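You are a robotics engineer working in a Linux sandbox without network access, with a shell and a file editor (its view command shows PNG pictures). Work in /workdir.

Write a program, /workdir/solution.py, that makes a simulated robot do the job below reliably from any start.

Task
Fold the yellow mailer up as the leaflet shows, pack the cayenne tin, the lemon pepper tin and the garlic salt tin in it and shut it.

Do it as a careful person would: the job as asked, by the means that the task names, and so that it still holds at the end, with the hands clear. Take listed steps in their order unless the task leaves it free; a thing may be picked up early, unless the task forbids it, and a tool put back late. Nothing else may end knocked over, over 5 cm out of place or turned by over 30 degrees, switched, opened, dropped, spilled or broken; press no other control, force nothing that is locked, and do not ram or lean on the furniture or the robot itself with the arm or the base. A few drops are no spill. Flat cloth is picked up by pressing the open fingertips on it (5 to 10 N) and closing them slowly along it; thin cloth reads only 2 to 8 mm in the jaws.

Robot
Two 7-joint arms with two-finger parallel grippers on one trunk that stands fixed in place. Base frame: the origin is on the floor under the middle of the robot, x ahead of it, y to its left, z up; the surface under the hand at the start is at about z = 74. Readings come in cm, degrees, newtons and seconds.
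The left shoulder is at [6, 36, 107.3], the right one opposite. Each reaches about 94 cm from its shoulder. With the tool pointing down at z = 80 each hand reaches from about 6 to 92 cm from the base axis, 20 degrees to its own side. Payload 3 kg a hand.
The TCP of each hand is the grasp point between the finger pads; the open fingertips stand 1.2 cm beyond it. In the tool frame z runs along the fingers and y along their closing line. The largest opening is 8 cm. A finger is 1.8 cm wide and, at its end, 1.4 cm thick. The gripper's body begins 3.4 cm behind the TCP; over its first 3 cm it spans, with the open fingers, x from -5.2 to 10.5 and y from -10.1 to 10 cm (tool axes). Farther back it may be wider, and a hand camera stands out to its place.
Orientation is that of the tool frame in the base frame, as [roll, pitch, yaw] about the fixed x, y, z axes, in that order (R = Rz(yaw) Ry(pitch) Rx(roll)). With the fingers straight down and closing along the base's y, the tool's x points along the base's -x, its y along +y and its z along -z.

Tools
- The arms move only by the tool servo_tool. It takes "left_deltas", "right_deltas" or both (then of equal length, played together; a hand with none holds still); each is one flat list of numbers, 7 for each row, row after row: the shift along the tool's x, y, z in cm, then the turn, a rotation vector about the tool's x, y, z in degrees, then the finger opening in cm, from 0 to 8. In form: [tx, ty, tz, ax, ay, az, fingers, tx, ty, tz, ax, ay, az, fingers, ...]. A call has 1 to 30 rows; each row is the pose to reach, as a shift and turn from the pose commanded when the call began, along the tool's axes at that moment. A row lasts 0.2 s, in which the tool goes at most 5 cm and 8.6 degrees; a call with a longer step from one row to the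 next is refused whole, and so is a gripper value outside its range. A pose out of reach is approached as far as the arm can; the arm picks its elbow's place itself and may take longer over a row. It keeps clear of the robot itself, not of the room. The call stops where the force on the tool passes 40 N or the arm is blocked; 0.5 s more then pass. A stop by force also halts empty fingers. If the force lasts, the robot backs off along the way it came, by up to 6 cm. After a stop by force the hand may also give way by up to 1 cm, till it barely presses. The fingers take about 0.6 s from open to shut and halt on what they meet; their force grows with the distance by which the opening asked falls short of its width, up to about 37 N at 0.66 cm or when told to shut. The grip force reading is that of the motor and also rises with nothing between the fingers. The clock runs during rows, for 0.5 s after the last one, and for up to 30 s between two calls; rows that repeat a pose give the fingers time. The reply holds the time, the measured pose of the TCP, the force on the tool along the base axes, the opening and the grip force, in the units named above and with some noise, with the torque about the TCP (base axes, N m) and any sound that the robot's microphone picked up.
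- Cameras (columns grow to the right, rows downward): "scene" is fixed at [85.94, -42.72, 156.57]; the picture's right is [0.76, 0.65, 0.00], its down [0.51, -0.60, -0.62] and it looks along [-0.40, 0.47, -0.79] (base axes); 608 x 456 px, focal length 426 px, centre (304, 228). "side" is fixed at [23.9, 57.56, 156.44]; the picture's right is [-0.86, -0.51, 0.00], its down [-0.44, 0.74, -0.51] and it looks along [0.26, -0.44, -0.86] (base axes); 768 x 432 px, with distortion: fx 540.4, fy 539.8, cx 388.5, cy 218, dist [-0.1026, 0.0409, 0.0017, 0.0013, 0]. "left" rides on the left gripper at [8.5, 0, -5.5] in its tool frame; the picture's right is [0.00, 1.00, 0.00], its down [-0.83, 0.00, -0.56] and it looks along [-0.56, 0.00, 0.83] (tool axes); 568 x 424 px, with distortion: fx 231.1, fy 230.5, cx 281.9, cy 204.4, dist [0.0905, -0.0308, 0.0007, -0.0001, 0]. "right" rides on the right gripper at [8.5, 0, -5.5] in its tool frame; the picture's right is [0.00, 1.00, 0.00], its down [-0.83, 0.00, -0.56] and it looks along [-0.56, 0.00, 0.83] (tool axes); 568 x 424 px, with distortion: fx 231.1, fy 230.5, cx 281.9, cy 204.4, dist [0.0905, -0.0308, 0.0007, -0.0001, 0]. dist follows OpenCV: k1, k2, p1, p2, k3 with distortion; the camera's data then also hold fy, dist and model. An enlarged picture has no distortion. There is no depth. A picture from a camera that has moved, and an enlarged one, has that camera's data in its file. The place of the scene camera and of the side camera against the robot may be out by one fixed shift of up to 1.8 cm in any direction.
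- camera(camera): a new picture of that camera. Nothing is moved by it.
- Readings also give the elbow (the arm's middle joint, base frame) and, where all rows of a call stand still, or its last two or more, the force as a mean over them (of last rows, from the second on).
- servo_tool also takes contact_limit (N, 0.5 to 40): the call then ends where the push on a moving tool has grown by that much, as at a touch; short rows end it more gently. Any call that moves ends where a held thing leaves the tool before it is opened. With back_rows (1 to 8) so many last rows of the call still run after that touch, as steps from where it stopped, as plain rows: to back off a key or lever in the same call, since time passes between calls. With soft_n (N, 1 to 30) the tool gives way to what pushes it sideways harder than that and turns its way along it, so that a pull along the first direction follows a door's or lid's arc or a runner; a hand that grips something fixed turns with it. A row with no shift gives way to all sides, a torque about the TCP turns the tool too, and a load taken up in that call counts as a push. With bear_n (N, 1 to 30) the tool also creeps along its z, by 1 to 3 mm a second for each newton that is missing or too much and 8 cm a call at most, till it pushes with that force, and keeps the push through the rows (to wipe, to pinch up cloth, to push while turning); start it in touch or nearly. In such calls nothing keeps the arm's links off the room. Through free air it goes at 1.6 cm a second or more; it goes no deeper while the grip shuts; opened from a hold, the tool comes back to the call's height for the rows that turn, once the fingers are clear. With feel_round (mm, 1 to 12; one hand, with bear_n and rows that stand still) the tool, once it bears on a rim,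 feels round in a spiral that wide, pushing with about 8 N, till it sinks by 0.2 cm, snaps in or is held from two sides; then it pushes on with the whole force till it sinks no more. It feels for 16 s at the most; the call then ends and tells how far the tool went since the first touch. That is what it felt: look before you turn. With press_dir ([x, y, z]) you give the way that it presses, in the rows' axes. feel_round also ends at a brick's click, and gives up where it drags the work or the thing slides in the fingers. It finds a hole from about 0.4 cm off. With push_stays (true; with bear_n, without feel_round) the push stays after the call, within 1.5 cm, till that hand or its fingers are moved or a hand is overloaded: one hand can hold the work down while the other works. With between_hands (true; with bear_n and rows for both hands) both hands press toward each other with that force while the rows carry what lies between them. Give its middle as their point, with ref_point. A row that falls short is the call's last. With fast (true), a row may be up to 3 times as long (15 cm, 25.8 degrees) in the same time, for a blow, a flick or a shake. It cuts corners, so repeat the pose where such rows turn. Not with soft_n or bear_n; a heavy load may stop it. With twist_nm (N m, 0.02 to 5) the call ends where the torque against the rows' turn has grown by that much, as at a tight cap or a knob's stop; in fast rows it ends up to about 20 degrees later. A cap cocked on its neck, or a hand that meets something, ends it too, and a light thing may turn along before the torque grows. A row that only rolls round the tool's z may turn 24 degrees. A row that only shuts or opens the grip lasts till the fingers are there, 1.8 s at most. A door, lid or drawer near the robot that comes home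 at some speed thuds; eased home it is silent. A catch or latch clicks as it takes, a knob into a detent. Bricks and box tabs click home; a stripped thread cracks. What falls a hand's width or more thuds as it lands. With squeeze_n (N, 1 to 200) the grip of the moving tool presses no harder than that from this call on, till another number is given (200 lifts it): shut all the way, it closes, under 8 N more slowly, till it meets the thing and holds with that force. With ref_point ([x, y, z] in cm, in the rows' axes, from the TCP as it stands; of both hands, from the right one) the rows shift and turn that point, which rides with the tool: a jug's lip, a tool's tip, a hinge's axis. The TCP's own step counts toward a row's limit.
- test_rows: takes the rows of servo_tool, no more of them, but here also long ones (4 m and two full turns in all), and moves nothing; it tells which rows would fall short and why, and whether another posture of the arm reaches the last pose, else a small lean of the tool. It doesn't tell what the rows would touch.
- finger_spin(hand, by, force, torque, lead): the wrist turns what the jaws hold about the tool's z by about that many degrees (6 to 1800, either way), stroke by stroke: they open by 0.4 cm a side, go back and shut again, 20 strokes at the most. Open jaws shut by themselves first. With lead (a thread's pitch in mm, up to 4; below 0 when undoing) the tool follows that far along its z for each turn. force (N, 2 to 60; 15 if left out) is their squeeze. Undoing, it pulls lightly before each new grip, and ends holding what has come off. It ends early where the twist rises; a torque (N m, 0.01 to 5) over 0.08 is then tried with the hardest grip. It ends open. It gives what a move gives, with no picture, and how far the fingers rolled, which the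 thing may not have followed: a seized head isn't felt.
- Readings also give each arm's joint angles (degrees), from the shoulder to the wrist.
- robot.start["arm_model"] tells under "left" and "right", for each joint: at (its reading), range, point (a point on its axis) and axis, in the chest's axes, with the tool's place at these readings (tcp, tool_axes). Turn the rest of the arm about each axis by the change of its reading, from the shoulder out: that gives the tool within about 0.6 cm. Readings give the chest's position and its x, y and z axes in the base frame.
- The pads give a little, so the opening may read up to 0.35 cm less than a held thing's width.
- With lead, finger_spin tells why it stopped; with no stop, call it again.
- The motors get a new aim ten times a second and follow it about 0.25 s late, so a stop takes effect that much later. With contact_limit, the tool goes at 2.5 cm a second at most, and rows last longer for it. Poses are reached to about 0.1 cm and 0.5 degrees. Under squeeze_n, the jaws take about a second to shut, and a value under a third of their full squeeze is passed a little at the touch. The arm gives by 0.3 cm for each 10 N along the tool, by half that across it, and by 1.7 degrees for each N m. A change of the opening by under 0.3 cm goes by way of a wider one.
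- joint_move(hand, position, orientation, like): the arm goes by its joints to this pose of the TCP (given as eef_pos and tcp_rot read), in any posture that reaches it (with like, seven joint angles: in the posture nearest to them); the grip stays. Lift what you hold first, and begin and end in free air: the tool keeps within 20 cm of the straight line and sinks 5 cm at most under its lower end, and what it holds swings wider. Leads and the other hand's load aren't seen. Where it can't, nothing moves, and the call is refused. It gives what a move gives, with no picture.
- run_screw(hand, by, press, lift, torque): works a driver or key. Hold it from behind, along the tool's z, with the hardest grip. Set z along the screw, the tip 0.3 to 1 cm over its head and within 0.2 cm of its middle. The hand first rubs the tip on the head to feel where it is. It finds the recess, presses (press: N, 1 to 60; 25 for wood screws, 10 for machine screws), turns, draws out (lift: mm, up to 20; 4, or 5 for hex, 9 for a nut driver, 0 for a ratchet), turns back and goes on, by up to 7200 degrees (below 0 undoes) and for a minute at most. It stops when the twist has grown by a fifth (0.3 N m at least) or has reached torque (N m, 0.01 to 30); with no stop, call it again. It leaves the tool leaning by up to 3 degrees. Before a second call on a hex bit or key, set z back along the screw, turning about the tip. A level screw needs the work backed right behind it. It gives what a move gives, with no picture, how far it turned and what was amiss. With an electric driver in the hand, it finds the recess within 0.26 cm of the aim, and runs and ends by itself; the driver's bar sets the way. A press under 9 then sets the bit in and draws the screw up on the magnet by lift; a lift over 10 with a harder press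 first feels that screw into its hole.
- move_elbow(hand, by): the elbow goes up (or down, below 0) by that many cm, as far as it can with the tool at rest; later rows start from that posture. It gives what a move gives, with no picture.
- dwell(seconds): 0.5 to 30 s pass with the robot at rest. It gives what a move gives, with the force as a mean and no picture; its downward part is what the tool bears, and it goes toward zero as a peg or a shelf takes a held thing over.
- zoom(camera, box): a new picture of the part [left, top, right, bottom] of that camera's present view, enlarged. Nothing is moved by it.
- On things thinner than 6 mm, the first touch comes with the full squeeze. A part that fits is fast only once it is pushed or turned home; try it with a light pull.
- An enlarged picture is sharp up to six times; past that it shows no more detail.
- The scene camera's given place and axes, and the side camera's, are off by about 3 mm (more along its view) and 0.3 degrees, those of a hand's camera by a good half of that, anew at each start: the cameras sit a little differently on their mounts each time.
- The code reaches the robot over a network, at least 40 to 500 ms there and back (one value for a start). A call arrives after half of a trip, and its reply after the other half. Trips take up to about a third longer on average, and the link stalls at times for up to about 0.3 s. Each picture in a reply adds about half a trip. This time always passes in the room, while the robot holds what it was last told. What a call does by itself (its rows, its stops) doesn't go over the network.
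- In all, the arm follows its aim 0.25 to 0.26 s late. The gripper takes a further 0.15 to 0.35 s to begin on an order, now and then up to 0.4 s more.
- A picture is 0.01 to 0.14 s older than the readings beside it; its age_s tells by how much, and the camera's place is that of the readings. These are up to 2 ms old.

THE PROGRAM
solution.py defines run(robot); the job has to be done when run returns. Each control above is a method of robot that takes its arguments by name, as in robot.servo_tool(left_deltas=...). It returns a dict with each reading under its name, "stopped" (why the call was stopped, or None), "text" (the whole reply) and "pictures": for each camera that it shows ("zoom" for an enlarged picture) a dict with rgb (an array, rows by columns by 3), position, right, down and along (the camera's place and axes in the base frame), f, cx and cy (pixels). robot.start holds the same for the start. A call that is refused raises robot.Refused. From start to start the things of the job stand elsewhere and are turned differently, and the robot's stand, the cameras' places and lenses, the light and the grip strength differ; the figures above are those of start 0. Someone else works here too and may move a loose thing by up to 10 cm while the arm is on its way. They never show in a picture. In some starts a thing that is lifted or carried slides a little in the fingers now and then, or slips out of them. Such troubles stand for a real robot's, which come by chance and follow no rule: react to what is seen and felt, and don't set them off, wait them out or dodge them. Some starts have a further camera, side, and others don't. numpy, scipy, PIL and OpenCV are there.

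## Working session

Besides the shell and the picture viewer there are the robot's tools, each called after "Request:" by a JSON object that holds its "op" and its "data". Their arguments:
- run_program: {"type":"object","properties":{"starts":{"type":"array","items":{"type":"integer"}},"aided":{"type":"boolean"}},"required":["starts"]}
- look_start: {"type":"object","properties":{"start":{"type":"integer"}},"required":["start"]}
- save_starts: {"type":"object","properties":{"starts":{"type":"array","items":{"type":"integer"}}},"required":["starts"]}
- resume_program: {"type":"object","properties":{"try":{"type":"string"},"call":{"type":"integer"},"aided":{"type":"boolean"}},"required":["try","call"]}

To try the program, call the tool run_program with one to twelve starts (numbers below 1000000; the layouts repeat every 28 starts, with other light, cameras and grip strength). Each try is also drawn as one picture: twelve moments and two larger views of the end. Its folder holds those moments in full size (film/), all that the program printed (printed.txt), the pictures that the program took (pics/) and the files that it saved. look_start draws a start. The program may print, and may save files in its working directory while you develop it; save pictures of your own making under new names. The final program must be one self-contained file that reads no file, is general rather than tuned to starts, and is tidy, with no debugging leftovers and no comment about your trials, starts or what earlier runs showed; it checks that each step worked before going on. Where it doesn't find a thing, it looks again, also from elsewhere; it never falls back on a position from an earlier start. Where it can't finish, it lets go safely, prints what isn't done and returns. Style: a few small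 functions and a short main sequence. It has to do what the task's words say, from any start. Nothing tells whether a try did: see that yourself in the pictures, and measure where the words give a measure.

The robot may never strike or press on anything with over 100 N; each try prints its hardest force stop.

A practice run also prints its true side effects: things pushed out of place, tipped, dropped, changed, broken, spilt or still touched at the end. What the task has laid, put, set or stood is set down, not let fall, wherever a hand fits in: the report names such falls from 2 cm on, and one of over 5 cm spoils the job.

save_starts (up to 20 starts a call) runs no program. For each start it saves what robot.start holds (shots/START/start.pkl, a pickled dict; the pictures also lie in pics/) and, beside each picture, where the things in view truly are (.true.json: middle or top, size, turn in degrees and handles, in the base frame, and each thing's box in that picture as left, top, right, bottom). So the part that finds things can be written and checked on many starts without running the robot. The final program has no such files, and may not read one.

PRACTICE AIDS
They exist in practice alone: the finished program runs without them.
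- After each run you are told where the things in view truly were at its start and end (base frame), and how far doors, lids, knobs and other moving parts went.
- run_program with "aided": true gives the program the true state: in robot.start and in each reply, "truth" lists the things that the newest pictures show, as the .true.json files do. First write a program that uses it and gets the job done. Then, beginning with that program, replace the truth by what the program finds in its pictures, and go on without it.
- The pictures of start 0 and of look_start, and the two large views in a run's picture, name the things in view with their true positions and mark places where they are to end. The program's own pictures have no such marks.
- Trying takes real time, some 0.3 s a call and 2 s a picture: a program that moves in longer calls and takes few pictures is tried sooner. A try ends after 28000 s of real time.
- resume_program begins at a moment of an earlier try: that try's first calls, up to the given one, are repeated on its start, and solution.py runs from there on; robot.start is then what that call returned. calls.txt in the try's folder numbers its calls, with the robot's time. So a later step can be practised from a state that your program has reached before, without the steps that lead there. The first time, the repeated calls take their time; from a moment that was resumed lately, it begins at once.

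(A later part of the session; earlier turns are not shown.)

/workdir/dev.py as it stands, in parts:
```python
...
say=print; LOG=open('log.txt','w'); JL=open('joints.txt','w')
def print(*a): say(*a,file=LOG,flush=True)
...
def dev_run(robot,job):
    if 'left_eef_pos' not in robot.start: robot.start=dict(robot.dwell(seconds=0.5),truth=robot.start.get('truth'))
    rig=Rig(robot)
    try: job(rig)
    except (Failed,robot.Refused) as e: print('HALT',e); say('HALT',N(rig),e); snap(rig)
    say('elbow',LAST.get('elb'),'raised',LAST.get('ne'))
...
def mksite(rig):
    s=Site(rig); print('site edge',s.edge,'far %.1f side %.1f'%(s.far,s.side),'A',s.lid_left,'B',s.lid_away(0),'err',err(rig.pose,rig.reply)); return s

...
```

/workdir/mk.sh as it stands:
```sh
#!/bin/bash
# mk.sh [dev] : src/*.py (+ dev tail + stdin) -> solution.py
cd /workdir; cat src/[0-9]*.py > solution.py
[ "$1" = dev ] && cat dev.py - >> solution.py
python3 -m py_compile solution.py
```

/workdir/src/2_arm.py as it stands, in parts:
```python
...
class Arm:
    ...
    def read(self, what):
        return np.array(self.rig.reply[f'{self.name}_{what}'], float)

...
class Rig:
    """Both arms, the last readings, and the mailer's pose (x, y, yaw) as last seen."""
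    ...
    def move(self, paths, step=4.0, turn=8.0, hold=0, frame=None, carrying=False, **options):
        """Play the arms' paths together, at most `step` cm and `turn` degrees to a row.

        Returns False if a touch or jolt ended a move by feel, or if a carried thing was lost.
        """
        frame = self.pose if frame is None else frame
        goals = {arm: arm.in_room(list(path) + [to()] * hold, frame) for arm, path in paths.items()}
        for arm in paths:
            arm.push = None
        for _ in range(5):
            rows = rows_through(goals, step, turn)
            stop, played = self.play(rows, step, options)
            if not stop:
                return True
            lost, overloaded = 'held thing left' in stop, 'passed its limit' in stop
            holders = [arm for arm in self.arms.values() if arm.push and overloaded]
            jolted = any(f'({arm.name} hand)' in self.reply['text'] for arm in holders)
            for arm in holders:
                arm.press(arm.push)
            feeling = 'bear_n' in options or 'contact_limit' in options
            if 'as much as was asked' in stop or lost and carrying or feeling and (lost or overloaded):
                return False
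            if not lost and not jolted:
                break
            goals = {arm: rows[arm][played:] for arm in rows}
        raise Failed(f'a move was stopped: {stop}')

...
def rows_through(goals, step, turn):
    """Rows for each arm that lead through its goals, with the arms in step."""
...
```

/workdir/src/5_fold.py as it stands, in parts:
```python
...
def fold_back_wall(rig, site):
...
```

View /workdir/runs/108_start159/film.png

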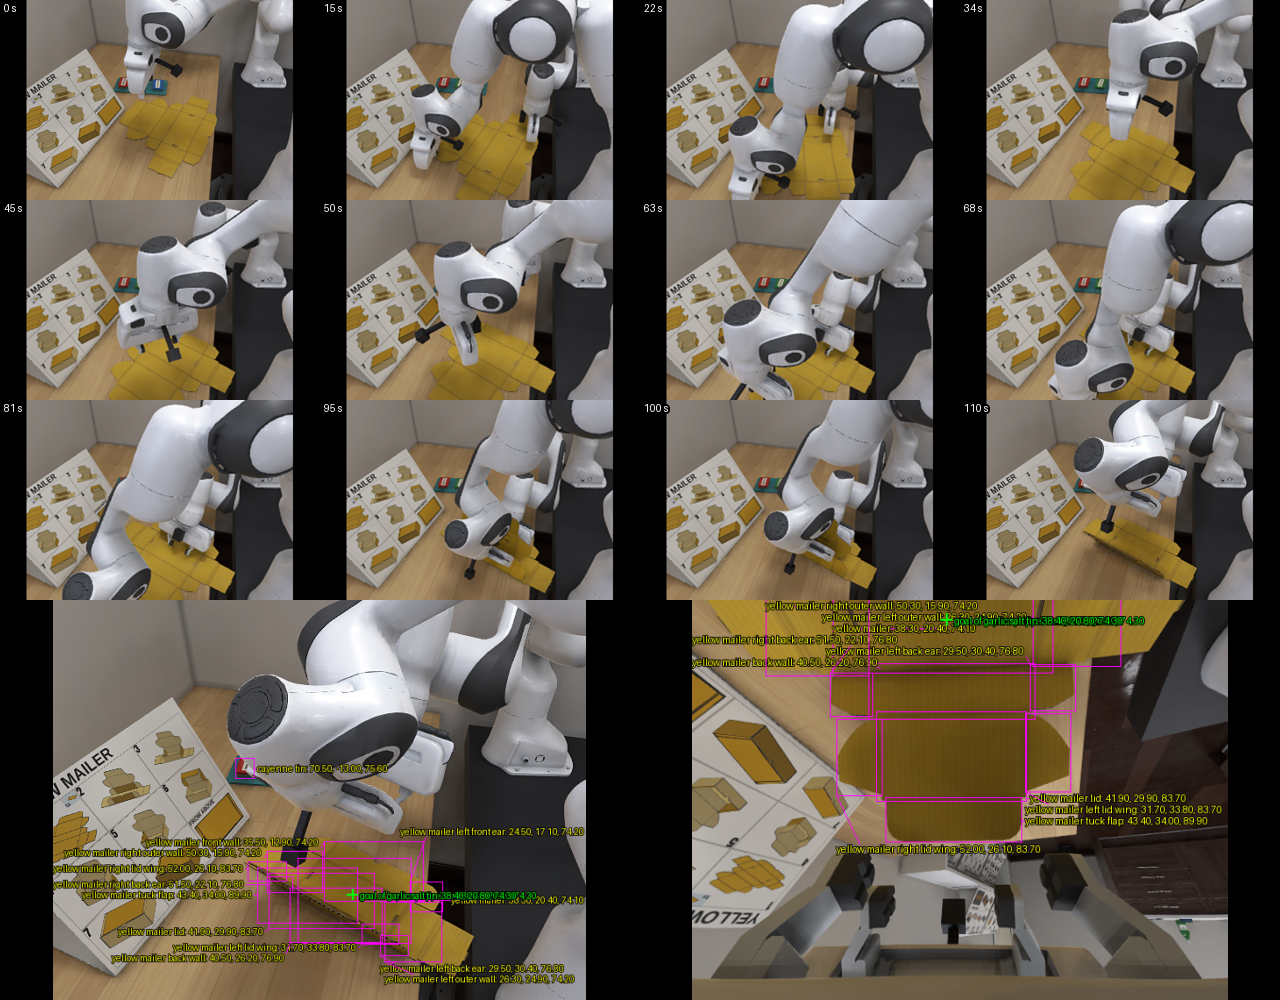

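View /workdir/m_r.png

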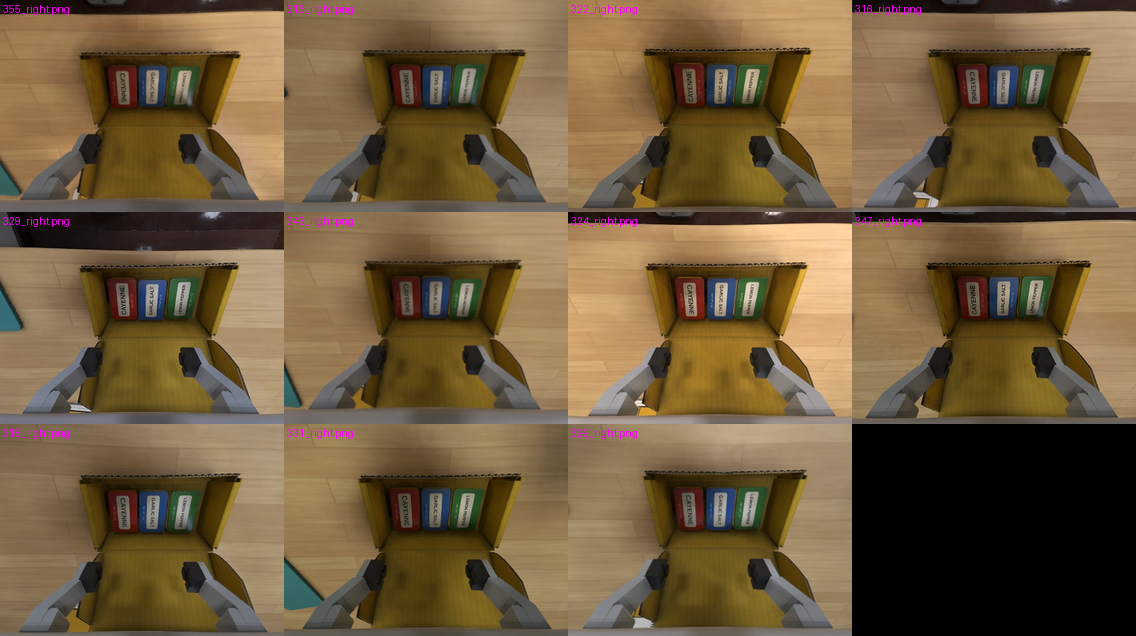

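View /workdir/m_l.png

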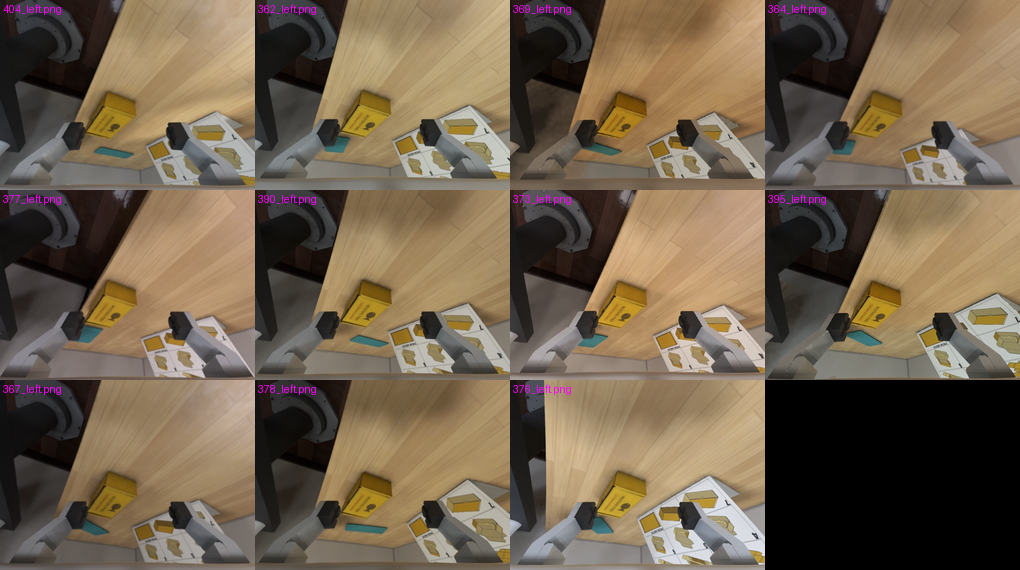

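```bash
cd /workdir; cp -r src src_v3; python3 - <<'E'
p='src/2_arm.py'; s=open(p).read()
s=s.replace('''        Returns False if a touch or jolt ended a move by feel, or if a carried thing was lost.
''','''        Returns False if a touch or jolt ended a move by feel, or if a carried thing was lost.
        A slow move that snags on the card is tried once more.
''')
s=s.replace('''        for _ in range(5):
            rows = rows_through(goals, step, turn)
''','''        for tries in range(5):
            rows = rows_through(goals, step, turn)
''')
s=s.replace('''            if not lost and not jolted:
                break
''','''            snagged = overloaded and step <= 1.5 and not tries
            if not (lost or jolted or snagged):
                break
''')
open(p,'w').write(s)
E
diff -r src src_v3
cat > back.txt <<'E'
p1=Rig.play
def _p(rig,rows,step,options):
    r=p1(rig,rows,step,options)
    if r[0] and 'limit' in r[0]: print('FULL',rig.reply['text'].replace('\n',' | '))
    return r
Rig.play=_p
def job(rig):
    site=mksite(rig); fold_back_wall(rig,site); say('DONE',rig.reply['time'])
def run(robot): dev_run(robot,job)
E
./mk.sh dev < back.txt
```

```text
diff -r src/2_arm.py src_v3/2_arm.py
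161d160
<         A slow move that snags on the card is tried once more.
167c166
<         for tries in range(5):
---
>         for _ in range(5):
180,181c179
<             snagged = overloaded and step <= 1.5 and not tries
<             if not (lost or jolted or snagged):
---
>             if not lost and not jolted:
```

Request:
{"op": "run_program", "data": {"starts": [159,19,75,103], "aided": true}}

```text
start 159: the program ran to its end; ended at 134 s after 65 calls; force stops 0; side effects: none; picture: runs/109_start159/film.png
truly, at the start (base frame, cm): yellow mailer middle [36.8, 10.3, 74.1], turned -103.0 degrees; cayenne tin middle [70.5, -13.0, 75.6], turned 100.0 degrees; yellow mailer inside top [37.2, 10.2, 74.3], turned -103.0 degrees; lemon pepper tin middle [62.1, -14.0, 75.6], turned 95.0 degrees; garlic salt tin middle [53.6, -15.0, 75.6], turned 101.0 degrees; yellow mailer left back ear middle [47.2, 20.0, 74.1], turned to 0.0 degrees (shut 90.0, open 0.0); yellow mailer left lid wing middle [54.9, 17.3, 74.1], turned to 0.0 degrees (shut 90.0, open 0.0); yellow mailer left outer wall middle [39.7, 22.8, 74.1], turned to -0.0 degrees (shut 90.0, open 0.0); yellow mailer left wall top middle [40.4, 26.0, 74.1], turned to -0.0 degrees (shut 90.0, open 0.0); yellow mailer back wall middle [44.8, 8.5, 74.1], turned to -0.0 degrees (shut 90.0, open 0.0); yellow mailer left inner wall middle [41.1, 29.1, 74.1], turned to -0.0 degrees (shut 90.0, open 0.0); small teal board middle [62.1, -14.0, 74.4], turned 97.0 degrees; yellow mailer lid middle [52.5, 6.7, 74.1], turned to -0.0 degrees (shut 90.0, open 0.0); yellow mailer left front ear middle [31.7, 23.5, 74.1], turned to -0.0 degrees (shut 90.0, open 0.0); yellow mailer tuck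 flap middle [59.9, 5.1, 74.1], turned to -0.0 degrees (shut 90.0, open 0.0); yellow mailer right lid wing middle [50.1, -3.9, 74.1], turned to 0.0 degrees (shut 90.0, open 0.0)
truly, at the end (base frame, cm): yellow mailer middle [38.9, 22.1, 74.1], turned -21.0 degrees; cayenne tin middle [70.5, -13.0, 75.6], turned 100.0 degrees; yellow mailer inside top [39.0, 22.5, 74.3], turned -21.0 degrees; lemon pepper tin middle [62.1, -14.0, 75.6], turned 95.0 degrees; garlic salt tin middle [53.6, -15.0, 75.6], turned 101.0 degrees; yellow mailer front wall middle [36.0, 14.6, 74.2], turned to 1.2 degrees (shut 90.0, open 0.0); yellow mailer tuck flap middle [43.8, 35.0, 89.9], turned to -0.3 degrees (shut 90.0, open 0.0); yellow mailer left front ear middle [25.0, 18.9, 74.2], turned to 0.0 degrees (shut 90.0, open 0.0); yellow mailer right front ear middle [47.0, 10.5, 74.2], turned to 0.8 degrees (shut 90.0, open 0.0); yellow mailer lid middle [42.1, 30.7, 83.9], turned to -28.1 degrees (shut 90.0, open 0.0); yellow mailer back wall middle [40.9, 27.4, 77.1], turned to 80.6 degrees (shut 90.0, open 0.0); yellow mailer left outer wall middle [26.9, 26.7, 74.2], turned to 0.1 degrees (shut 90.0, open 0.0); yellow mailer right outer wall middle [50.8, 17.6, 74.2], turned to 0.0 degrees (shut 90.0, open 0.0); yellow mailer left lid wing middle [32.0, 34.6, 84.0], turned to 0.3 degrees (shut 90.0, open 0.0); yellow mailer left wall top middle [23.8, 27.9, 74.2], turned to -0.0 degrees (shut 90.0, open 0.0); yellow mailer right lid wing middle [52.3, 26.8, 83.9], turned to 0.0 degrees (shut 90.0, open 0.0)
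truly, parts that move: yellow mailer left back ear turns from 90 (shut) to 0 (open) degrees: 0 at the start, -22.6 to 0 on the way, -9.1 at the end; yellow mailer left lid wing turns from 90 (shut) to 0 (open) degrees: 0 at the start, 0 to 0.4 on the way, 0.3 at the end; yellow mailer left outer wall turns from 90 (shut) to 0 (open) degrees: -0 at the start, -0 to 0.2 on the way, 0.1 at the end; yellow mailer left wall top turns from 90 (shut) to 0 (open) degrees: -0 at the start, -0 to -0 on the way, -0 at the end; yellow mailer back wall turns from 90 (shut) to 0 (open) degrees: -0 at the start, -0 to 144.5 on the way, 80.6 at the end; yellow mailer left inner wall turns from 90 (shut) to 0 (open) degrees: -0 at the start, -0 to -0 on the way, 0 at the end; yellow mailer lid turns from 90 (shut) to 0 (open) degrees: -0 at the start, -56.6 to 29.8 on the way, -28.1 at the end; yellow mailer left front ear turns from 90 (shut) to 0 (open) degrees: -0 at the start, -0 to -0 on the way, 0 at the end
DONE 134.2
elbow (-36.26, '_p') raised 1

start 19: the program ran to its end; ended at 120 s after 53 calls; force stops 0; side effects: none; picture: runs/109_start19/film.png
truly, at the start (base frame, cm): yellow mailer middle [36.8, 10.3, 74.1], turned -103.0 degrees; cayenne tin middle [70.5, -13.0, 75.6], turned 100.0 degrees; yellow mailer inside top [37.2, 10.2, 74.3], turned -103.0 degrees; lemon pepper tin middle [62.1, -14.0, 75.6], turned 95.0 degrees; garlic salt tin middle [53.6, -15.0, 75.6], turned 101.0 degrees; yellow mailer leaflet middle [77.4, 22.7, 87.3], turned -101.0 degrees; yellow mailer left lid wing middle [54.9, 17.3, 74.1], turned to 0.0 degrees (shut 90.0, open 0.0); yellow mailer tuck flap middle [59.9, 5.1, 74.1], turned to -0.0 degrees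 (shut 90.0, open 0.0); yellow mailer left back ear middle [47.2, 20.0, 74.1], turned to 0.0 degrees (shut 90.0, open 0.0); yellow mailer lid middle [52.5, 6.7, 74.1], turned to -0.0 degrees (shut 90.0, open 0.0); yellow mailer back wall middle [44.8, 8.5, 74.1], turned to -0.0 degrees (shut 90.0, open 0.0); yellow mailer left wall top middle [40.4, 26.0, 74.1], turned to -0.0 degrees (shut 90.0, open 0.0); yellow mailer left inner wall middle [41.1, 29.1, 74.1], turned to -0.0 degrees (shut 90.0, open 0.0); yellow mailer left outer wall middle [39.7, 22.8, 74.1], turned to -0.0 degrees (shut 90.0, open 0.0); small teal board middle [62.1, -14.0, 74.4], turned 97.0 degrees; yellow mailer right lid wing middle [50.1, -3.8, 74.1], turned to 0.0 degrees (shut 90.0, open 0.0)
truly, at the end (base frame, cm): yellow mailer middle [39.3, 22.2, 74.1], turned -21.0 degrees; cayenne tin middle [70.5, -13.0, 75.6], turned 100.0 degrees; yellow mailer inside top [39.4, 22.6, 74.3], turned -21.0 degrees; lemon pepper tin middle [62.1, -14.0, 75.6], turned 95.0 degrees; garlic salt tin middle [53.6, -15.0, 75.6], turned 101.0 degrees; yellow mailer front wall middle [36.3, 14.7, 74.2], turned to 0.8 degrees (shut 90.0, open 0.0); yellow mailer tuck flap middle [44.2, 34.9, 90.0], turned to -0.7 degrees (shut 90.0, open 0.0); yellow mailer left front ear middle [25.4, 19.1, 74.2], turned to 0.1 degrees (shut 90.0, open 0.0); yellow mailer right front ear middle [47.3, 10.5, 74.2], turned to 0.9 degrees (shut 90.0, open 0.0); yellow mailer lid middle [42.6, 30.7, 84.0], turned to -27.6 degrees (shut 90.0, open 0.0); yellow mailer back wall middle [41.3, 27.5, 77.1], turned to 80.7 degrees (shut 90.0, open 0.0); yellow mailer left outer wall middle [27.3, 26.9, 74.2], turned to 0.0 degrees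 (shut 90.0, open 0.0); yellow mailer right outer wall middle [51.2, 17.6, 74.2], turned to 0.0 degrees (shut 90.0, open 0.0); yellow mailer left lid wing middle [32.5, 34.6, 84.0], turned to 0.1 degrees (shut 90.0, open 0.0); yellow mailer left wall top middle [24.3, 28.1, 74.2], turned to -0.0 degrees (shut 90.0, open 0.0); yellow mailer right lid wing middle [52.7, 26.8, 84.0], turned to 0.0 degrees (shut 90.0, open 0.0)
truly, parts that move: yellow mailer left lid wing turns from 90 (shut) to 0 (open) degrees: 0 at the start, 0 to 1 on the way, 0.1 at the end; yellow mailer tuck flap turns from 90 (shut) to 0 (open) degrees: -0 at the start, -0.7 to 7.2 on the way, -0.7 at the end; yellow mailer left back ear turns from 90 (shut) to 0 (open) degrees: 0 at the start, -22.3 to 0.1 on the way, -9.1 at the end; yellow mailer lid turns from 90 (shut) to 0 (open) degrees: -0 at the start, -55.9 to 29.3 on the way, -27.6 at the end; yellow mailer back wall turns from 90 (shut) to 0 (open) degrees: -0 at the start, -0 to 144.4 on the way, 80.7 at the end; yellow mailer left wall top turns from 90 (shut) to 0 (open) degrees: -0 at the start, -0 to -0 on the way, -0 at the end; yellow mailer left inner wall turns from 90 (shut) to 0 (open) degrees: -0 at the start, -0 to -0 on the way, -0 at the end; yellow mailer left outer wall turns from 90 (shut) to 0 (open) degrees: -0 at the start, -0 to 0.1 on the way, 0 at the end
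DONE 120.3
elbow (-35.74, '_p') raised 1

start 75: the program ran to its end; ended at 122 s after 58 calls; force stops 0; side effects: none; picture: runs/109_start75/film.png
truly, at the start (base frame, cm): yellow mailer middle [36.8, 10.3, 74.1], turned -103.0 degrees; cayenne tin middle [70.5, -13.0, 75.6], turned 100.0 degrees; yellow mailer inside top [37.2, 10.2, 74.3], turned -103.0 degrees; lemon pepper tin middle [62.1, -14.0, 75.6], turned 95.0 degrees; garlic salt tin middle [53.6, -15.0, 75.6], turned 101.0 degrees; small teal board middle [62.1, -14.0, 74.4], turned 97.0 degrees; yellow mailer left lid wing middle [54.9, 17.3, 74.1], turned to 0.0 degrees (shut 90.0, open 0.0); yellow mailer leaflet middle [77.4, 22.7, 87.3], turned -101.0 degrees; yellow mailer left back ear middle [47.2, 20.0, 74.1], turned to 0.0 degrees (shut 90.0, open 0.0); yellow mailer lid middle [52.5, 6.7, 74.1], turned to -0.0 degrees (shut 90.0, open 0.0); yellow mailer right lid wing middle [50.1, -3.8, 74.1], turned to 0.0 degrees (shut 90.0, open 0.0); yellow mailer back wall middle [44.8, 8.5, 74.1], turned to -0.0 degrees (shut 90.0, open 0.0); yellow mailer left outer wall middle [39.7, 22.8, 74.1], turned to -0.0 degrees (shut 90.0, open 0.0); yellow mailer tuck flap middle [59.9, 5.1, 74.1], turned to -0.0 degrees (shut 90.0, open 0.0); yellow mailer left wall top middle [40.4, 26.0, 74.1], turned to -0.0 degrees (shut 90.0, open 0.0); yellow mailer left inner wall middle [41.1, 29.1, 74.1], turned to -0.0 degrees (shut 90.0, open 0.0)
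truly, at the end (base frame, cm): yellow mailer middle [39.6, 22.2, 74.1], turned -21.0 degrees; cayenne tin middle [70.5, -13.0, 75.6], turned 100.0 degrees; yellow mailer inside top [39.8, 22.5, 74.3], turned -21.0 degrees; lemon pepper tin middle [62.1, -14.0, 75.6], turned 95.0 degrees; garlic salt tin middle [53.6, -15.0, 75.6], turned 101.0 degrees; yellow mailer front wall middle [36.7, 14.7, 74.2], turned to 1.3 degrees (shut 90.0, open 0.0); yellow mailer tuck flap middle [44.4, 34.3, 90.4], turned to -1.3 degrees (shut 90.0, open 0.0); yellow mailer left front ear middle [25.8, 19.0, 74.2], turned to 0.3 degrees (shut 90.0, open 0.0); yellow mailer right front ear middle [47.7, 10.5, 74.2], turned to 0.7 degrees (shut 90.0, open 0.0); yellow mailer lid middle [42.8, 30.3, 84.1], turned to -25.6 degrees (shut 90.0, open 0.0); yellow mailer back wall middle [41.7, 27.4, 77.1], turned to 81.9 degrees (shut 90.0, open 0.0); yellow mailer left outer wall middle [27.7, 26.8, 74.2], turned to 0.5 degrees (shut 90.0, open 0.0); yellow mailer right outer wall middle [51.6, 17.5, 74.2], turned to 0.0 degrees (shut 90.0, open 0.0); yellow mailer left lid wing middle [32.7, 34.3, 84.2], turned to 0.0 degrees (shut 90.0, open 0.0); yellow mailer right lid wing middle [52.9, 26.4, 84.2], turned to 0.0 degrees (shut 90.0, open 0.0); yellow mailer left wall top middle [24.7, 28.0, 74.2], turned to -0.0 degrees (shut 90.0, open 0.0)
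truly, parts that move: yellow mailer left lid wing turns from 90 (shut) to 0 (open) degrees: 0 at the start, 0 to 0.7 on the way, 0 at the end; yellow mailer left back ear turns from 90 (shut) to 0 (open) degrees: 0 at the start, -24.5 to 0.2 on the way, -10.4 at the end; yellow mailer lid turns from 90 (shut) to 0 (open) degrees: -0 at the start, -56.7 to 63.3 on the way, -25.6 at the end; yellow mailer right lid wing turns from 90 (shut) to 0 (open) degrees: 0 at the start, 0 to 0 on the way, 0 at the end; yellow mailer back wall turns from 90 (shut) to 0 (open) degrees: -0 at the start, -0 to 145.2 on the way, 81.9 at the end; yellow mailer left outer wall turns from 90 (shut) to 0 (open) degrees: -0 at the start, -0 to 0.6 on the way, 0.5 at the end; yellow mailer tuck flap turns from 90 (shut) to 0 (open) degrees: -0 at the start, -1.4 to 8 on the way, -1.3 at the end; yellow mailer left wall top turns from 90 (shut) to 0 (open) degrees: -0 at the start, -0 to -0 on the way, -0 at the end
DONE 121.8
elbow (-35.91, '_p') raised 5

start 103: the program ran to its end; ended at 116 s after 61 calls; force stops 1, the hardest at 40 N; side effects: none; picture: runs/109_start103/film.png
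truly, at the start (base frame, cm): yellow mailer middle [36.8, 10.3, 74.1], turned -103.0 degrees; cayenne tin middle [70.5, -13.0, 75.6], turned 100.0 degrees; yellow mailer inside top [37.2, 10.2, 74.3], turned -103.0 degrees; lemon pepper tin middle [62.1, -14.0, 75.6], turned 95.0 degrees; garlic salt tin middle [53.6, -15.0, 75.6], turned 101.0 degrees; yellow mailer left lid wing middle [54.9, 17.3, 74.1], turned to 0.0 degrees (shut 90.0, open 0.0); yellow mailer left back ear middle [47.2, 20.0, 74.1], turned to 0.0 degrees (shut 90.0, open 0.0); yellow mailer lid middle [52.5, 6.7, 74.1], turned to -0.0 degrees (shut 90.0, open 0.0); yellow mailer back wall middle [44.8, 8.5, 74.1], turned to -0.0 degrees (shut 90.0, open 0.0); yellow mailer left outer wall middle [39.7, 22.8, 74.1], turned to -0.0 degrees (shut 90.0, open 0.0); yellow mailer left wall top middle [40.4, 26.0, 74.1], turned to -0.0 degrees (shut 90.0, open 0.0); yellow mailer left inner wall middle [41.1, 29.1, 74.1], turned to -0.0 degrees (shut 90.0, open 0.0); yellow mailer tuck flap middle [59.9, 5.1, 74.1], turned to -0.0 degrees (shut 90.0, open 0.0); small teal board middle [62.1, -14.0, 74.4], turned 97.0 degrees; yellow mailer leaflet middle [77.4, 22.7, 87.3], turned -101.0 degrees; yellow mailer left front ear middle [31.7, 23.5, 74.1], turned to -0.0 degrees (shut 90.0, open 0.0)
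truly, at the end (base frame, cm): yellow mailer middle [39.2, 22.3, 74.1], turned -21.0 degrees; cayenne tin middle [70.5, -13.0, 75.6], turned 100.0 degrees; yellow mailer inside top [39.3, 22.6, 74.3], turned -21.0 degrees; lemon pepper tin middle [62.1, -14.0, 75.6], turned 95.0 degrees; garlic salt tin middle [53.6, -15.0, 75.6], turned 101.0 degrees; yellow mailer front wall middle [36.3, 14.7, 74.2], turned to 1.3 degrees (shut 90.0, open 0.0); yellow mailer tuck flap middle [44.1, 35.0, 90.0], turned to -0.8 degrees (shut 90.0, open 0.0); yellow mailer left front ear middle [25.4, 19.1, 74.2], turned to 0.2 degrees (shut 90.0, open 0.0); yellow mailer right front ear middle [47.3, 10.6, 74.3], turned to 1.3 degrees (shut 90.0, open 0.0); yellow mailer lid middle [42.5, 30.7, 84.0], turned to -28.1 degrees (shut 90.0, open 0.0); yellow mailer back wall middle [41.2, 27.5, 77.1], turned to 81.2 degrees (shut 90.0, open 0.0); yellow mailer left outer wall middle [27.3, 26.9, 74.2], turned to 0.1 degrees (shut 90.0, open 0.0); yellow mailer right outer wall middle [51.1, 17.6, 74.2], turned to 0.0 degrees (shut 90.0, open 0.0); yellow mailer left wall top middle [24.2, 28.1, 74.2], turned to -0.0 degrees (shut 90.0, open 0.0); yellow mailer left lid wing middle [32.3, 34.6, 84.0], turned to 0.3 degrees (shut 90.0, open 0.0); yellow mailer right lid wing middle [52.6, 26.8, 84.0], turned to 0.0 degrees (shut 90.0, open 0.0)
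truly, parts that move: yellow mailer left lid wing turns from 90 (shut) to 0 (open) degrees: 0 at the start, 0 to 0.6 on the way, 0.3 at the end; yellow mailer left back ear turns from 90 (shut) to 0 (open) degrees: 0 at the start, -24 to 0.2 on the way, -10.1 at the end; yellow mailer lid turns from 90 (shut) to 0 (open) degrees: -0 at the start, -56.6 to 30.3 on the way, -28.1 at the end; yellow mailer back wall turns from 90 (shut) to 0 (open) degrees: -0 at the start, -0 to 145 on the way, 81.2 at the end; yellow mailer left outer wall turns from 90 (shut) to 0 (open) degrees: -0 at the start, -0 to 0.1 on the way, 0.1 at the end; yellow mailer left wall top turns from 90 (shut) to 0 (open) degrees: -0 at the start, -0 to -0 on the way, -0 at the end; yellow mailer left inner wall turns from 90 (shut) to 0 (open) degrees: -0 at the start, -0 to -0 on the way, -0 at the end; yellow mailer tuck flap turns from 90 (shut) to 0 (open) degrees: -0 at the start, -0.9 to 7.4 on the way, -0.8 at the end
DONE 115.8
elbow (-35.86, '_p') raised 5
```

```bash
cd /workdir; cp final_v3.py solution.py; grep -B1 -A3 FULL runs/109_start103/log.txt | cut -c1-1300; grep -h "passed its limit" runs/*/log.txt | sed -E 's/.*\] ([a-z_]+):.*stopped in row [0-9]+ \(([a-z]+) hand\)(.*)/\1 \2 \3/' | cut -c1-150 | sort | uniq -c | sort -rn | head -20
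```

```text
[50] _p:1415 L[ 0.12 24.2  10.44] M[ 39.2  22.3 -21. ] l=8 stopped in row 3 (right hand): the force on the tool passed its limit at 40 N (the readings are from after the stop); the commanded pose is now the measured one
FULL time: 81.1 | left_eef_pos: [47.91, 44.95, 85.64] | left_tcp_rot: [180.0, 0.0, 69.1] | left_force: [0.5, 0.6, -0.3] | left_moment: [-0.02, 0.02, 0.02] | left_grip_width: 4.0 | left_finger_force: 0.1 | left_joint angles: [2.5, 4.9, -14.0, 151.2, 2.8, 24.0, -124.9] | left_elbow: [16.83, 37.63, 138.25] | right_eef_pos: [37.2, 20.3, 75.77] | right_tcp_rot: [180.0, 23.7, -114.1] | right_force: [-0.3, 0.0, -0.1] | right_moment: [0.0, 0.0, 0.02] | right_grip_width: 6.02 | right_finger_force: 0.1 | right_joint angles: [53.8, 43.4, 3.7, 117.0, -20.8, -4.0, 11.1] | right_elbow: [21.81, -13.29, 124.72] | left joints allow a turn about the tool's z of: [80.0, -250.0] | chest position: [0.04, 0.05, 107.3] | chest axes: [[1.0, 0.0, -0.0003], [0.0, 1.0, -0.0005], [0.0003, 0.0005, 1.0]] | stops so far: 1, the hardest at 40 N | stopped in row 3 (right hand): the force on the tool passed its limit at 40 N (the readings are from after the stop); the commanded pose is now the measured one
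[52] curl_lid t=86   
[60] crease_back t=113 True bw=81 l=-28 lbe=-10 rbe=-10 
      9 crease_back right : the force on the tool passed its limit at 40 N (the readings are from after the stop); the commanded pose is now the measured one
      7 curl_lid right : the force on the tool passed its limit at 40 N (the readings are from after the stop); the commanded pose is now the measured one
      6 tuck_in right : the force on the tool passed its limit at 40 N (the readings are from after the stop); the commanded pose is now the measured one
      6 slide_blank right : the force on the tool passed its limit at 40 N (the readings are from after the stop); the commanded pose is now the measured one
      3 pin_blank right : the force on the tool passed its limit at 40 N (the readings are from after the stop); the commanded pose is now the measured one
      2 slide_blank left : the force on the tool passed its limit at 40 N (the readings are from after the stop); the commanded pose is now the measured one
      2 HALT a move was stopped: stopped in row 5 (right hand): the force on the tool passed its limit at 40 N (the readings are from after the stop); the com
      1 tuck_in right : the force on the tool passed its limit at 40 N (the readings are from after the stop) (forearm on the other arm); the commanded pose i
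      1 tuck_in left : the force on the tool passed its limit at 44 N (the readings are from after the stop); the commanded pose is now the measured one
      1 tuck_in left : the force on the tool passed its limit at 41 N (the readings are from after the stop); the commanded pose is now the measured one
      1 roll_hem left : the force on the tool passed its limit at 46 N (the readings are from after the stop); the commanded pose is now the measured one
      1 latch_hem right : the force on the tool passed its limit at 40 N (the readings are from after the stop); the commanded pose is now the measured one
      1 latch_hem left : the force on the tool passed its limit at 42 N (the readings are from after the stop); the commanded pose is now the measured one
      1 fold_ears left : the force on the tool passed its limit at 43 N (the readings are from after the stop); the commanded pose is now the measured one
      1 dev_run left : the force on the tool passed its limit at 40 N (the readings are from after the stop); the commanded pose is now the measured one
      1 _p right : the force on the tool passed its limit at 40 N (the readings are from after the stop); the commanded pose is now the measured one
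      1 [8] slide_blank FAILED a move was stopped: stopped in row 3 (right hand): the force on the tool passed its limit at 40 N (the readings are from after 
      1 [8] slide_blank FAILED a move was stopped: stopped in row 26 (left hand): the force on the tool passed its limit at 40 N (the readings are from after 
      1 [7] slide_blank FAILED a move was stopped: stopped in row 8 (right hand): the force on the tool passed its limit at 40 N (the readings are from after 
      1 [7] slide_blank FAILED a move was stopped: stopped in row 5 (right hand): the force on the tool passed its limit at 40 N (the readings are from after 
```

```bash
cd /workdir; grep -l "on the other arm" runs/*/log.txt; grep -h "hardest press\|other arm\|on the wall" runs/10[0-9]*/log.txt runs/10[0-9]*/printed.txt | cut -c1-250 | head; ./mk.sh; cp solution.py final_v4.py; diff final_v3.py solution.py; awk 'length>120' solution.py | wc -l; grep -c "truth\|pickle\|open(" solution.py
```

```text
runs/093_start36/log.txt
261a262
>         A slow move that snags on the card is tried once more.
267c268
<         for _ in range(5):
---
>         for tries in range(5):
280c281,282
<             if not lost and not jolted:
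---
>             snagged = overloaded and step <= 1.5 and not tries
>             if not (lost or jolted or snagged):
0
0
```

Request:
{"op": "run_program", "data": {"starts": [162,163,164,165,166,167,168,170,172,174,175,187]}}

```text
start 162: the program ran to its end; ended at 739 s after 386 calls; force stops 0; side effects: none; picture: runs/110_start162/film.png
truly, at the start (base frame, cm): yellow mailer middle [45.4, 24.1, 74.1], turned -136.0 degrees; cayenne tin middle [53.7, -16.4, 75.6], turned -90.0 degrees; yellow mailer inside top [45.7, 23.8, 74.3], turned -136.0 degrees; lemon pepper tin middle [62.2, -16.9, 75.6], turned -95.0 degrees; garlic salt tin middle [70.7, -17.4, 75.6], turned -89.0 degrees; yellow mailer back wall middle [51.0, 18.3, 74.1], turned to -0.0 degrees (shut 90.0, open 0.0); yellow mailer lid middle [56.5, 12.6, 74.1], turned to -0.0 degrees (shut 90.0, open 0.0); yellow mailer left back ear middle [59.3, 26.5, 74.1], turned to 0.0 degrees (shut 90.0, open 0.0); yellow mailer right back ear middle [42.5, 10.2, 74.1], turned to 0.0 degrees (shut 90.0, open 0.0); yellow mailer left outer wall middle [54.6, 33.0, 74.1], turned to -0.0 degrees (shut 90.0, open 0.0); small teal board middle [62.2, -16.9, 74.4], turned -93.0 degrees; yellow mailer front wall middle [39.8, 29.9, 74.1], turned to 0.0 degrees (shut 90.0, open 0.0); yellow mailer left lid wing middle [64.3, 20.1, 74.1], turned to 0.0 degrees (shut 90.0, open 0.0); yellow mailer right outer wall middle [36.2, 15.2, 74.1], turned to -0.0 degrees (shut 90.0, open 0.0); yellow mailer right lid wing middle [48.8, 5.0, 74.1], turned to 0.0 degrees (shut 90.0, open 0.0); yellow mailer left wall top middle [56.9, 35.3, 74.1], turned to -0.0 degrees (shut 90.0, open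 0.0)
truly, at the end (base frame, cm): yellow mailer middle [50.2, 21.6, 74.1], turned -87.0 degrees; cayenne tin middle [51.0, 16.1, 75.1], turned -177.0 degrees; yellow mailer inside top [50.6, 21.6, 74.3], turned -87.0 degrees; lemon pepper tin middle [50.7, 26.8, 75.1], turned -178.0 degrees; garlic salt tin middle [50.7, 21.4, 75.1], turned -177.0 degrees; yellow mailer right wall top middle [50.7, 12.1, 80.1], turned to 89.5 degrees (shut 90.0, open 0.0); yellow mailer left wall top middle [49.7, 31.1, 80.1], turned to 78.7 degrees (shut 90.0, open 0.0); yellow mailer right front ear middle [47.5, 11.9, 77.2], turned to 89.5 degrees (shut 90.0, open 0.0); yellow mailer right outer wall middle [50.7, 11.8, 77.1], turned to 89.5 degrees (shut 90.0, open 0.0); yellow mailer left front ear middle [46.5, 30.9, 77.2], turned to 89.4 degrees (shut 90.0, open 0.0); yellow mailer right lid wing middle [50.7, 13.0, 77.8], turned to 91.9 degrees (shut 90.0, open 0.0); yellow mailer right inner wall middle [50.7, 12.5, 77.2], turned to 89.8 degrees (shut 90.0, open 0.0); yellow mailer left outer wall middle [49.7, 31.4, 77.1], turned to 89.6 degrees (shut 90.0, open 0.0); yellow mailer left inner wall middle [49.7, 30.7, 77.3], turned to 100.5 degrees (shut 90.0, open 0.0); yellow mailer left lid wing middle [49.8, 30.2, 77.8], turned to 92.1 degrees (shut 90.0, open 0.0); yellow mailer right back ear middle [53.6, 12.3, 76.9], turned to 89.4 degrees (shut 90.0, open 0.0)
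truly, parts that move: yellow mailer back wall turns from 90 (shut) to 0 (open) degrees: -0 at the start, -0.1 to 143.2 on the way, 91.3 at the end; yellow mailer lid turns from 90 (shut) to 0 (open) degrees: -0 at the start, -56.3 to 90.5 on the way, 90.4 at the end; yellow mailer left back ear turns from 90 (shut) to 0 (open) degrees: 0 at the start, -18.7 to 142.8 on the way, 89.5 at the end; yellow mailer right back ear turns from 90 (shut) to 0 (open) degrees: 0 at the start, -18.7 to 140.1 on the way, 89.4 at the end; yellow mailer left outer wall turns from 90 (shut) to 0 (open) degrees: -0 at the start, -0 to 90.4 on the way, 89.6 at the end; yellow mailer front wall turns from 90 (shut) to 0 (open) degrees: 0 at the start, 0 to 96.7 on the way, 83.6 at the end; yellow mailer left lid wing turns from 90 (shut) to 0 (open) degrees: 0 at the start, -1.5 to 170.6 on the way, 92.1 at the end; yellow mailer right outer wall turns from 90 (shut) to 0 (open) degrees: -0 at the start, -0 to 90.5 on the way, 89.5 at the end
The mailer is folded, packed and shut.

start 163: the program ran to its end; ended at 737 s after 331 calls; force stops 0; side effects: none; picture: runs/110_start163/film.png
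truly, at the start (base frame, cm): yellow mailer middle [61.5, 17.0, 74.1], turned -69.0 degrees; cayenne tin middle [61.7, -12.0, 75.6], turned -144.0 degrees; yellow mailer inside top [61.9, 17.1, 74.3], turned -69.0 degrees; lemon pepper tin middle [66.3, -19.1, 75.6], turned -149.0 degrees; garlic salt tin middle [71.0, -26.2, 75.6], turned -143.0 degrees; yellow mailer left outer wall middle [57.0, 28.9, 74.1], turned to -0.0 degrees (shut 90.0, open 0.0); yellow mailer left front ear middle [49.9, 25.1, 74.1], turned to -0.0 degrees (shut 90.0, open 0.0); yellow mailer left wall top middle [55.8, 32.0, 74.1], turned to -0.0 degrees (shut 90.0, open 0.0); yellow mailer left back ear middle [64.8, 30.8, 74.1], turned to 0.0 degrees (shut 90.0, open 0.0); yellow mailer front wall middle [54.0, 14.1, 74.1], turned to 0.0 degrees (shut 90.0, open 0.0); yellow mailer left inner wall middle [54.7, 35.0, 74.1], turned to -0.0 degrees (shut 90.0, open 0.0); yellow mailer back wall middle [69.1, 19.9, 74.1], turned to -0.0 degrees (shut 90.0, open 0.0); small teal board middle [66.3, -19.1, 74.4], turned -147.0 degrees; yellow mailer left lid wing middle [72.7, 32.8, 74.1], turned to 0.0 degrees (shut 90.0, open 0.0); yellow mailer lid middle [76.5, 22.7, 74.1], turned to -0.0 degrees (shut 90.0, open 0.0); yellow mailer right front ear middle [58.3, 3.2, 74.1], turned to -0.0 degrees (shut 90.0, open 0.0)
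truly, at the end (base frame, cm): yellow mailer middle [51.9, 21.0, 74.1], turned -90.0 degrees; cayenne tin middle [52.4, 15.5, 75.1], turned -180.0 degrees; yellow mailer inside top [52.3, 21.0, 74.3], turned -90.0 degrees; lemon pepper tin middle [52.5, 26.5, 75.1], turned 180.0 degrees; garlic salt tin middle [52.4, 20.9, 75.1], turned -180.0 degrees; yellow mailer right wall top middle [51.9, 11.5, 80.0], turned to 93.8 degrees (shut 90.0, open 0.0); yellow mailer left wall top middle [51.8, 30.5, 80.1], turned to 86.3 degrees (shut 90.0, open 0.0); yellow mailer right front ear middle [48.7, 11.5, 77.2], turned to 89.4 degrees (shut 90.0, open 0.0); yellow mailer right outer wall middle [51.9, 11.2, 77.1], turned to 89.6 degrees (shut 90.0, open 0.0); yellow mailer left front ear middle [48.6, 30.5, 77.2], turned to 89.4 degrees (shut 90.0, open 0.0); yellow mailer right lid wing middle [52.0, 12.4, 77.8], turned to 93.4 degrees (shut 90.0, open 0.0); yellow mailer right inner wall middle [51.9, 11.9, 77.1], turned to 85.5 degrees (shut 90.0, open 0.0); yellow mailer left outer wall middle [51.8, 30.9, 77.1], turned to 89.5 degrees (shut 90.0, open 0.0); yellow mailer left inner wall middle [51.8, 30.1, 77.2], turned to 93.0 degrees (shut 90.0, open 0.0); yellow mailer left lid wing middle [51.9, 29.5, 77.8], turned to 95.3 degrees (shut 90.0, open 0.0); yellow mailer right back ear middle [54.7, 11.5, 76.9], turned to 89.5 degrees (shut 90.0, open 0.0)
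truly, parts that move: yellow mailer left outer wall turns from 90 (shut) to 0 (open) degrees: -0 at the start, -0.4 to 90.4 on the way, 89.5 at the end; yellow mailer left front ear turns from 90 (shut) to 0 (open) degrees: -0 at the start, -0 to 168.6 on the way, 89.4 at the end; yellow mailer left wall top turns from 90 (shut) to 0 (open) degrees: -0 at the start, -0 to 91.5 on the way, 86.3 at the end; yellow mailer left back ear turns from 90 (shut) to 0 (open) degrees: 0 at the start, -19.9 to 145 on the way, 89.5 at the end; yellow mailer front wall turns from 90 (shut) to 0 (open) degrees: 0 at the start, 0 to 97.2 on the way, 84.7 at the end; yellow mailer left inner wall turns from 90 (shut) to 0 (open) degrees: -0 at the start, -0 to 109.6 on the way, 93 at the end; yellow mailer back wall turns from 90 (shut) to 0 (open) degrees: -0 at the start, -0 to 143.5 on the way, 91.3 at the end; yellow mailer left lid wing turns from 90 (shut) to 0 (open) degrees: 0 at the start, -1.5 to 172 on the way, 95.3 at the end
The mailer is folded, packed and shut.

start 164: the program ran to its end; ended at 715 s after 423 calls; force stops 1, the hardest at 40 N; side effects: none; picture: runs/110_start164/film.png
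truly, at the start (base frame, cm): yellow mailer middle [49.1, 26.3, 74.1], turned -85.0 degrees; cayenne tin middle [56.4, -25.0, 75.6], turned 17.0 degrees; yellow mailer inside top [49.5, 26.4, 74.3], turned -85.0 degrees; lemon pepper tin middle [54.4, -16.7, 75.6], turned 12.0 degrees; garlic salt tin middle [52.3, -8.5, 75.6], turned 18.0 degrees; yellow mailer front wall middle [41.1, 25.6, 74.1], turned to 0.0 degrees (shut 90.0, open 0.0); yellow mailer right front ear middle [42.3, 13.9, 74.1], turned to -0.0 degrees (shut 90.0, open 0.0); yellow mailer right outer wall middle [50.3, 13.6, 74.1], turned to -0.0 degrees (shut 90.0, open 0.0); small teal board middle [54.4, -16.7, 74.4], turned 14.0 degrees; yellow mailer back wall middle [57.2, 27.0, 74.1], turned to -0.0 degrees (shut 90.0, open 0.0); yellow mailer right wall top middle [50.6, 10.3, 74.1], turned to -0.0 degrees (shut 90.0, open 0.0); yellow mailer right back ear middle [58.1, 15.3, 74.1], turned to 0.0 degrees (shut 90.0, open 0.0); yellow mailer right inner wall middle [50.9, 7.1, 74.1], turned to -0.0 degrees (shut 90.0, open 0.0); yellow mailer left front ear middle [40.1, 37.3, 74.1], turned to -0.0 degrees (shut 90.0, open 0.0); yellow mailer left outer wall middle [48.0, 39.1, 74.1], turned to -0.0 degrees (shut 90.0, open 0.0); yellow mailer left back ear middle [56.0, 38.7, 74.1], turned to 0.0 degrees (shut 90.0, open 0.0)
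truly, at the end (base frame, cm): yellow mailer middle [50.1, 24.3, 74.1], turned -86.0 degrees; cayenne tin middle [47.2, -3.1, 75.3], turned 2.0 degrees; yellow mailer inside top [50.5, 24.4, 74.3], turned -86.0 degrees; lemon pepper tin middle [54.4, -16.7, 75.6], turned 12.0 degrees; garlic salt tin middle [52.5, -8.7, 75.6], turned 23.0 degrees; yellow mailer left lid wing middle [56.6, 33.4, 85.3], turned to 92.3 degrees (shut 90.0, open 0.0); yellow mailer left wall top middle [49.5, 33.8, 80.1], turned to 85.5 degrees (shut 90.0, open 0.0); yellow mailer right lid wing middle [57.7, 16.2, 85.3], turned to 91.5 degrees (shut 90.0, open 0.0); yellow mailer right wall top middle [50.7, 14.8, 80.1], turned to 89.7 degrees (shut 90.0, open 0.0); yellow mailer left front ear middle [46.3, 33.6, 77.2], turned to 89.4 degrees (shut 90.0, open 0.0); yellow mailer left outer wall middle [49.5, 34.2, 77.1], turned to 89.5 degrees (shut 90.0, open 0.0); yellow mailer left inner wall middle [49.5, 33.5, 77.2], turned to 93.7 degrees (shut 90.0, open 0.0); yellow mailer left back ear middle [52.7, 34.0, 77.2], turned to 89.4 degrees (shut 90.0, open 0.0); yellow mailer right front ear middle [47.5, 14.6, 77.2], turned to 89.4 degrees (shut 90.0, open 0.0); yellow mailer right outer wall middle [50.8, 14.5, 77.1], turned to 89.4 degrees (shut 90.0, open 0.0); yellow mailer right inner wall middle [50.7, 15.2, 77.2], turned to 89.6 degrees (shut 90.0, open 0.0)
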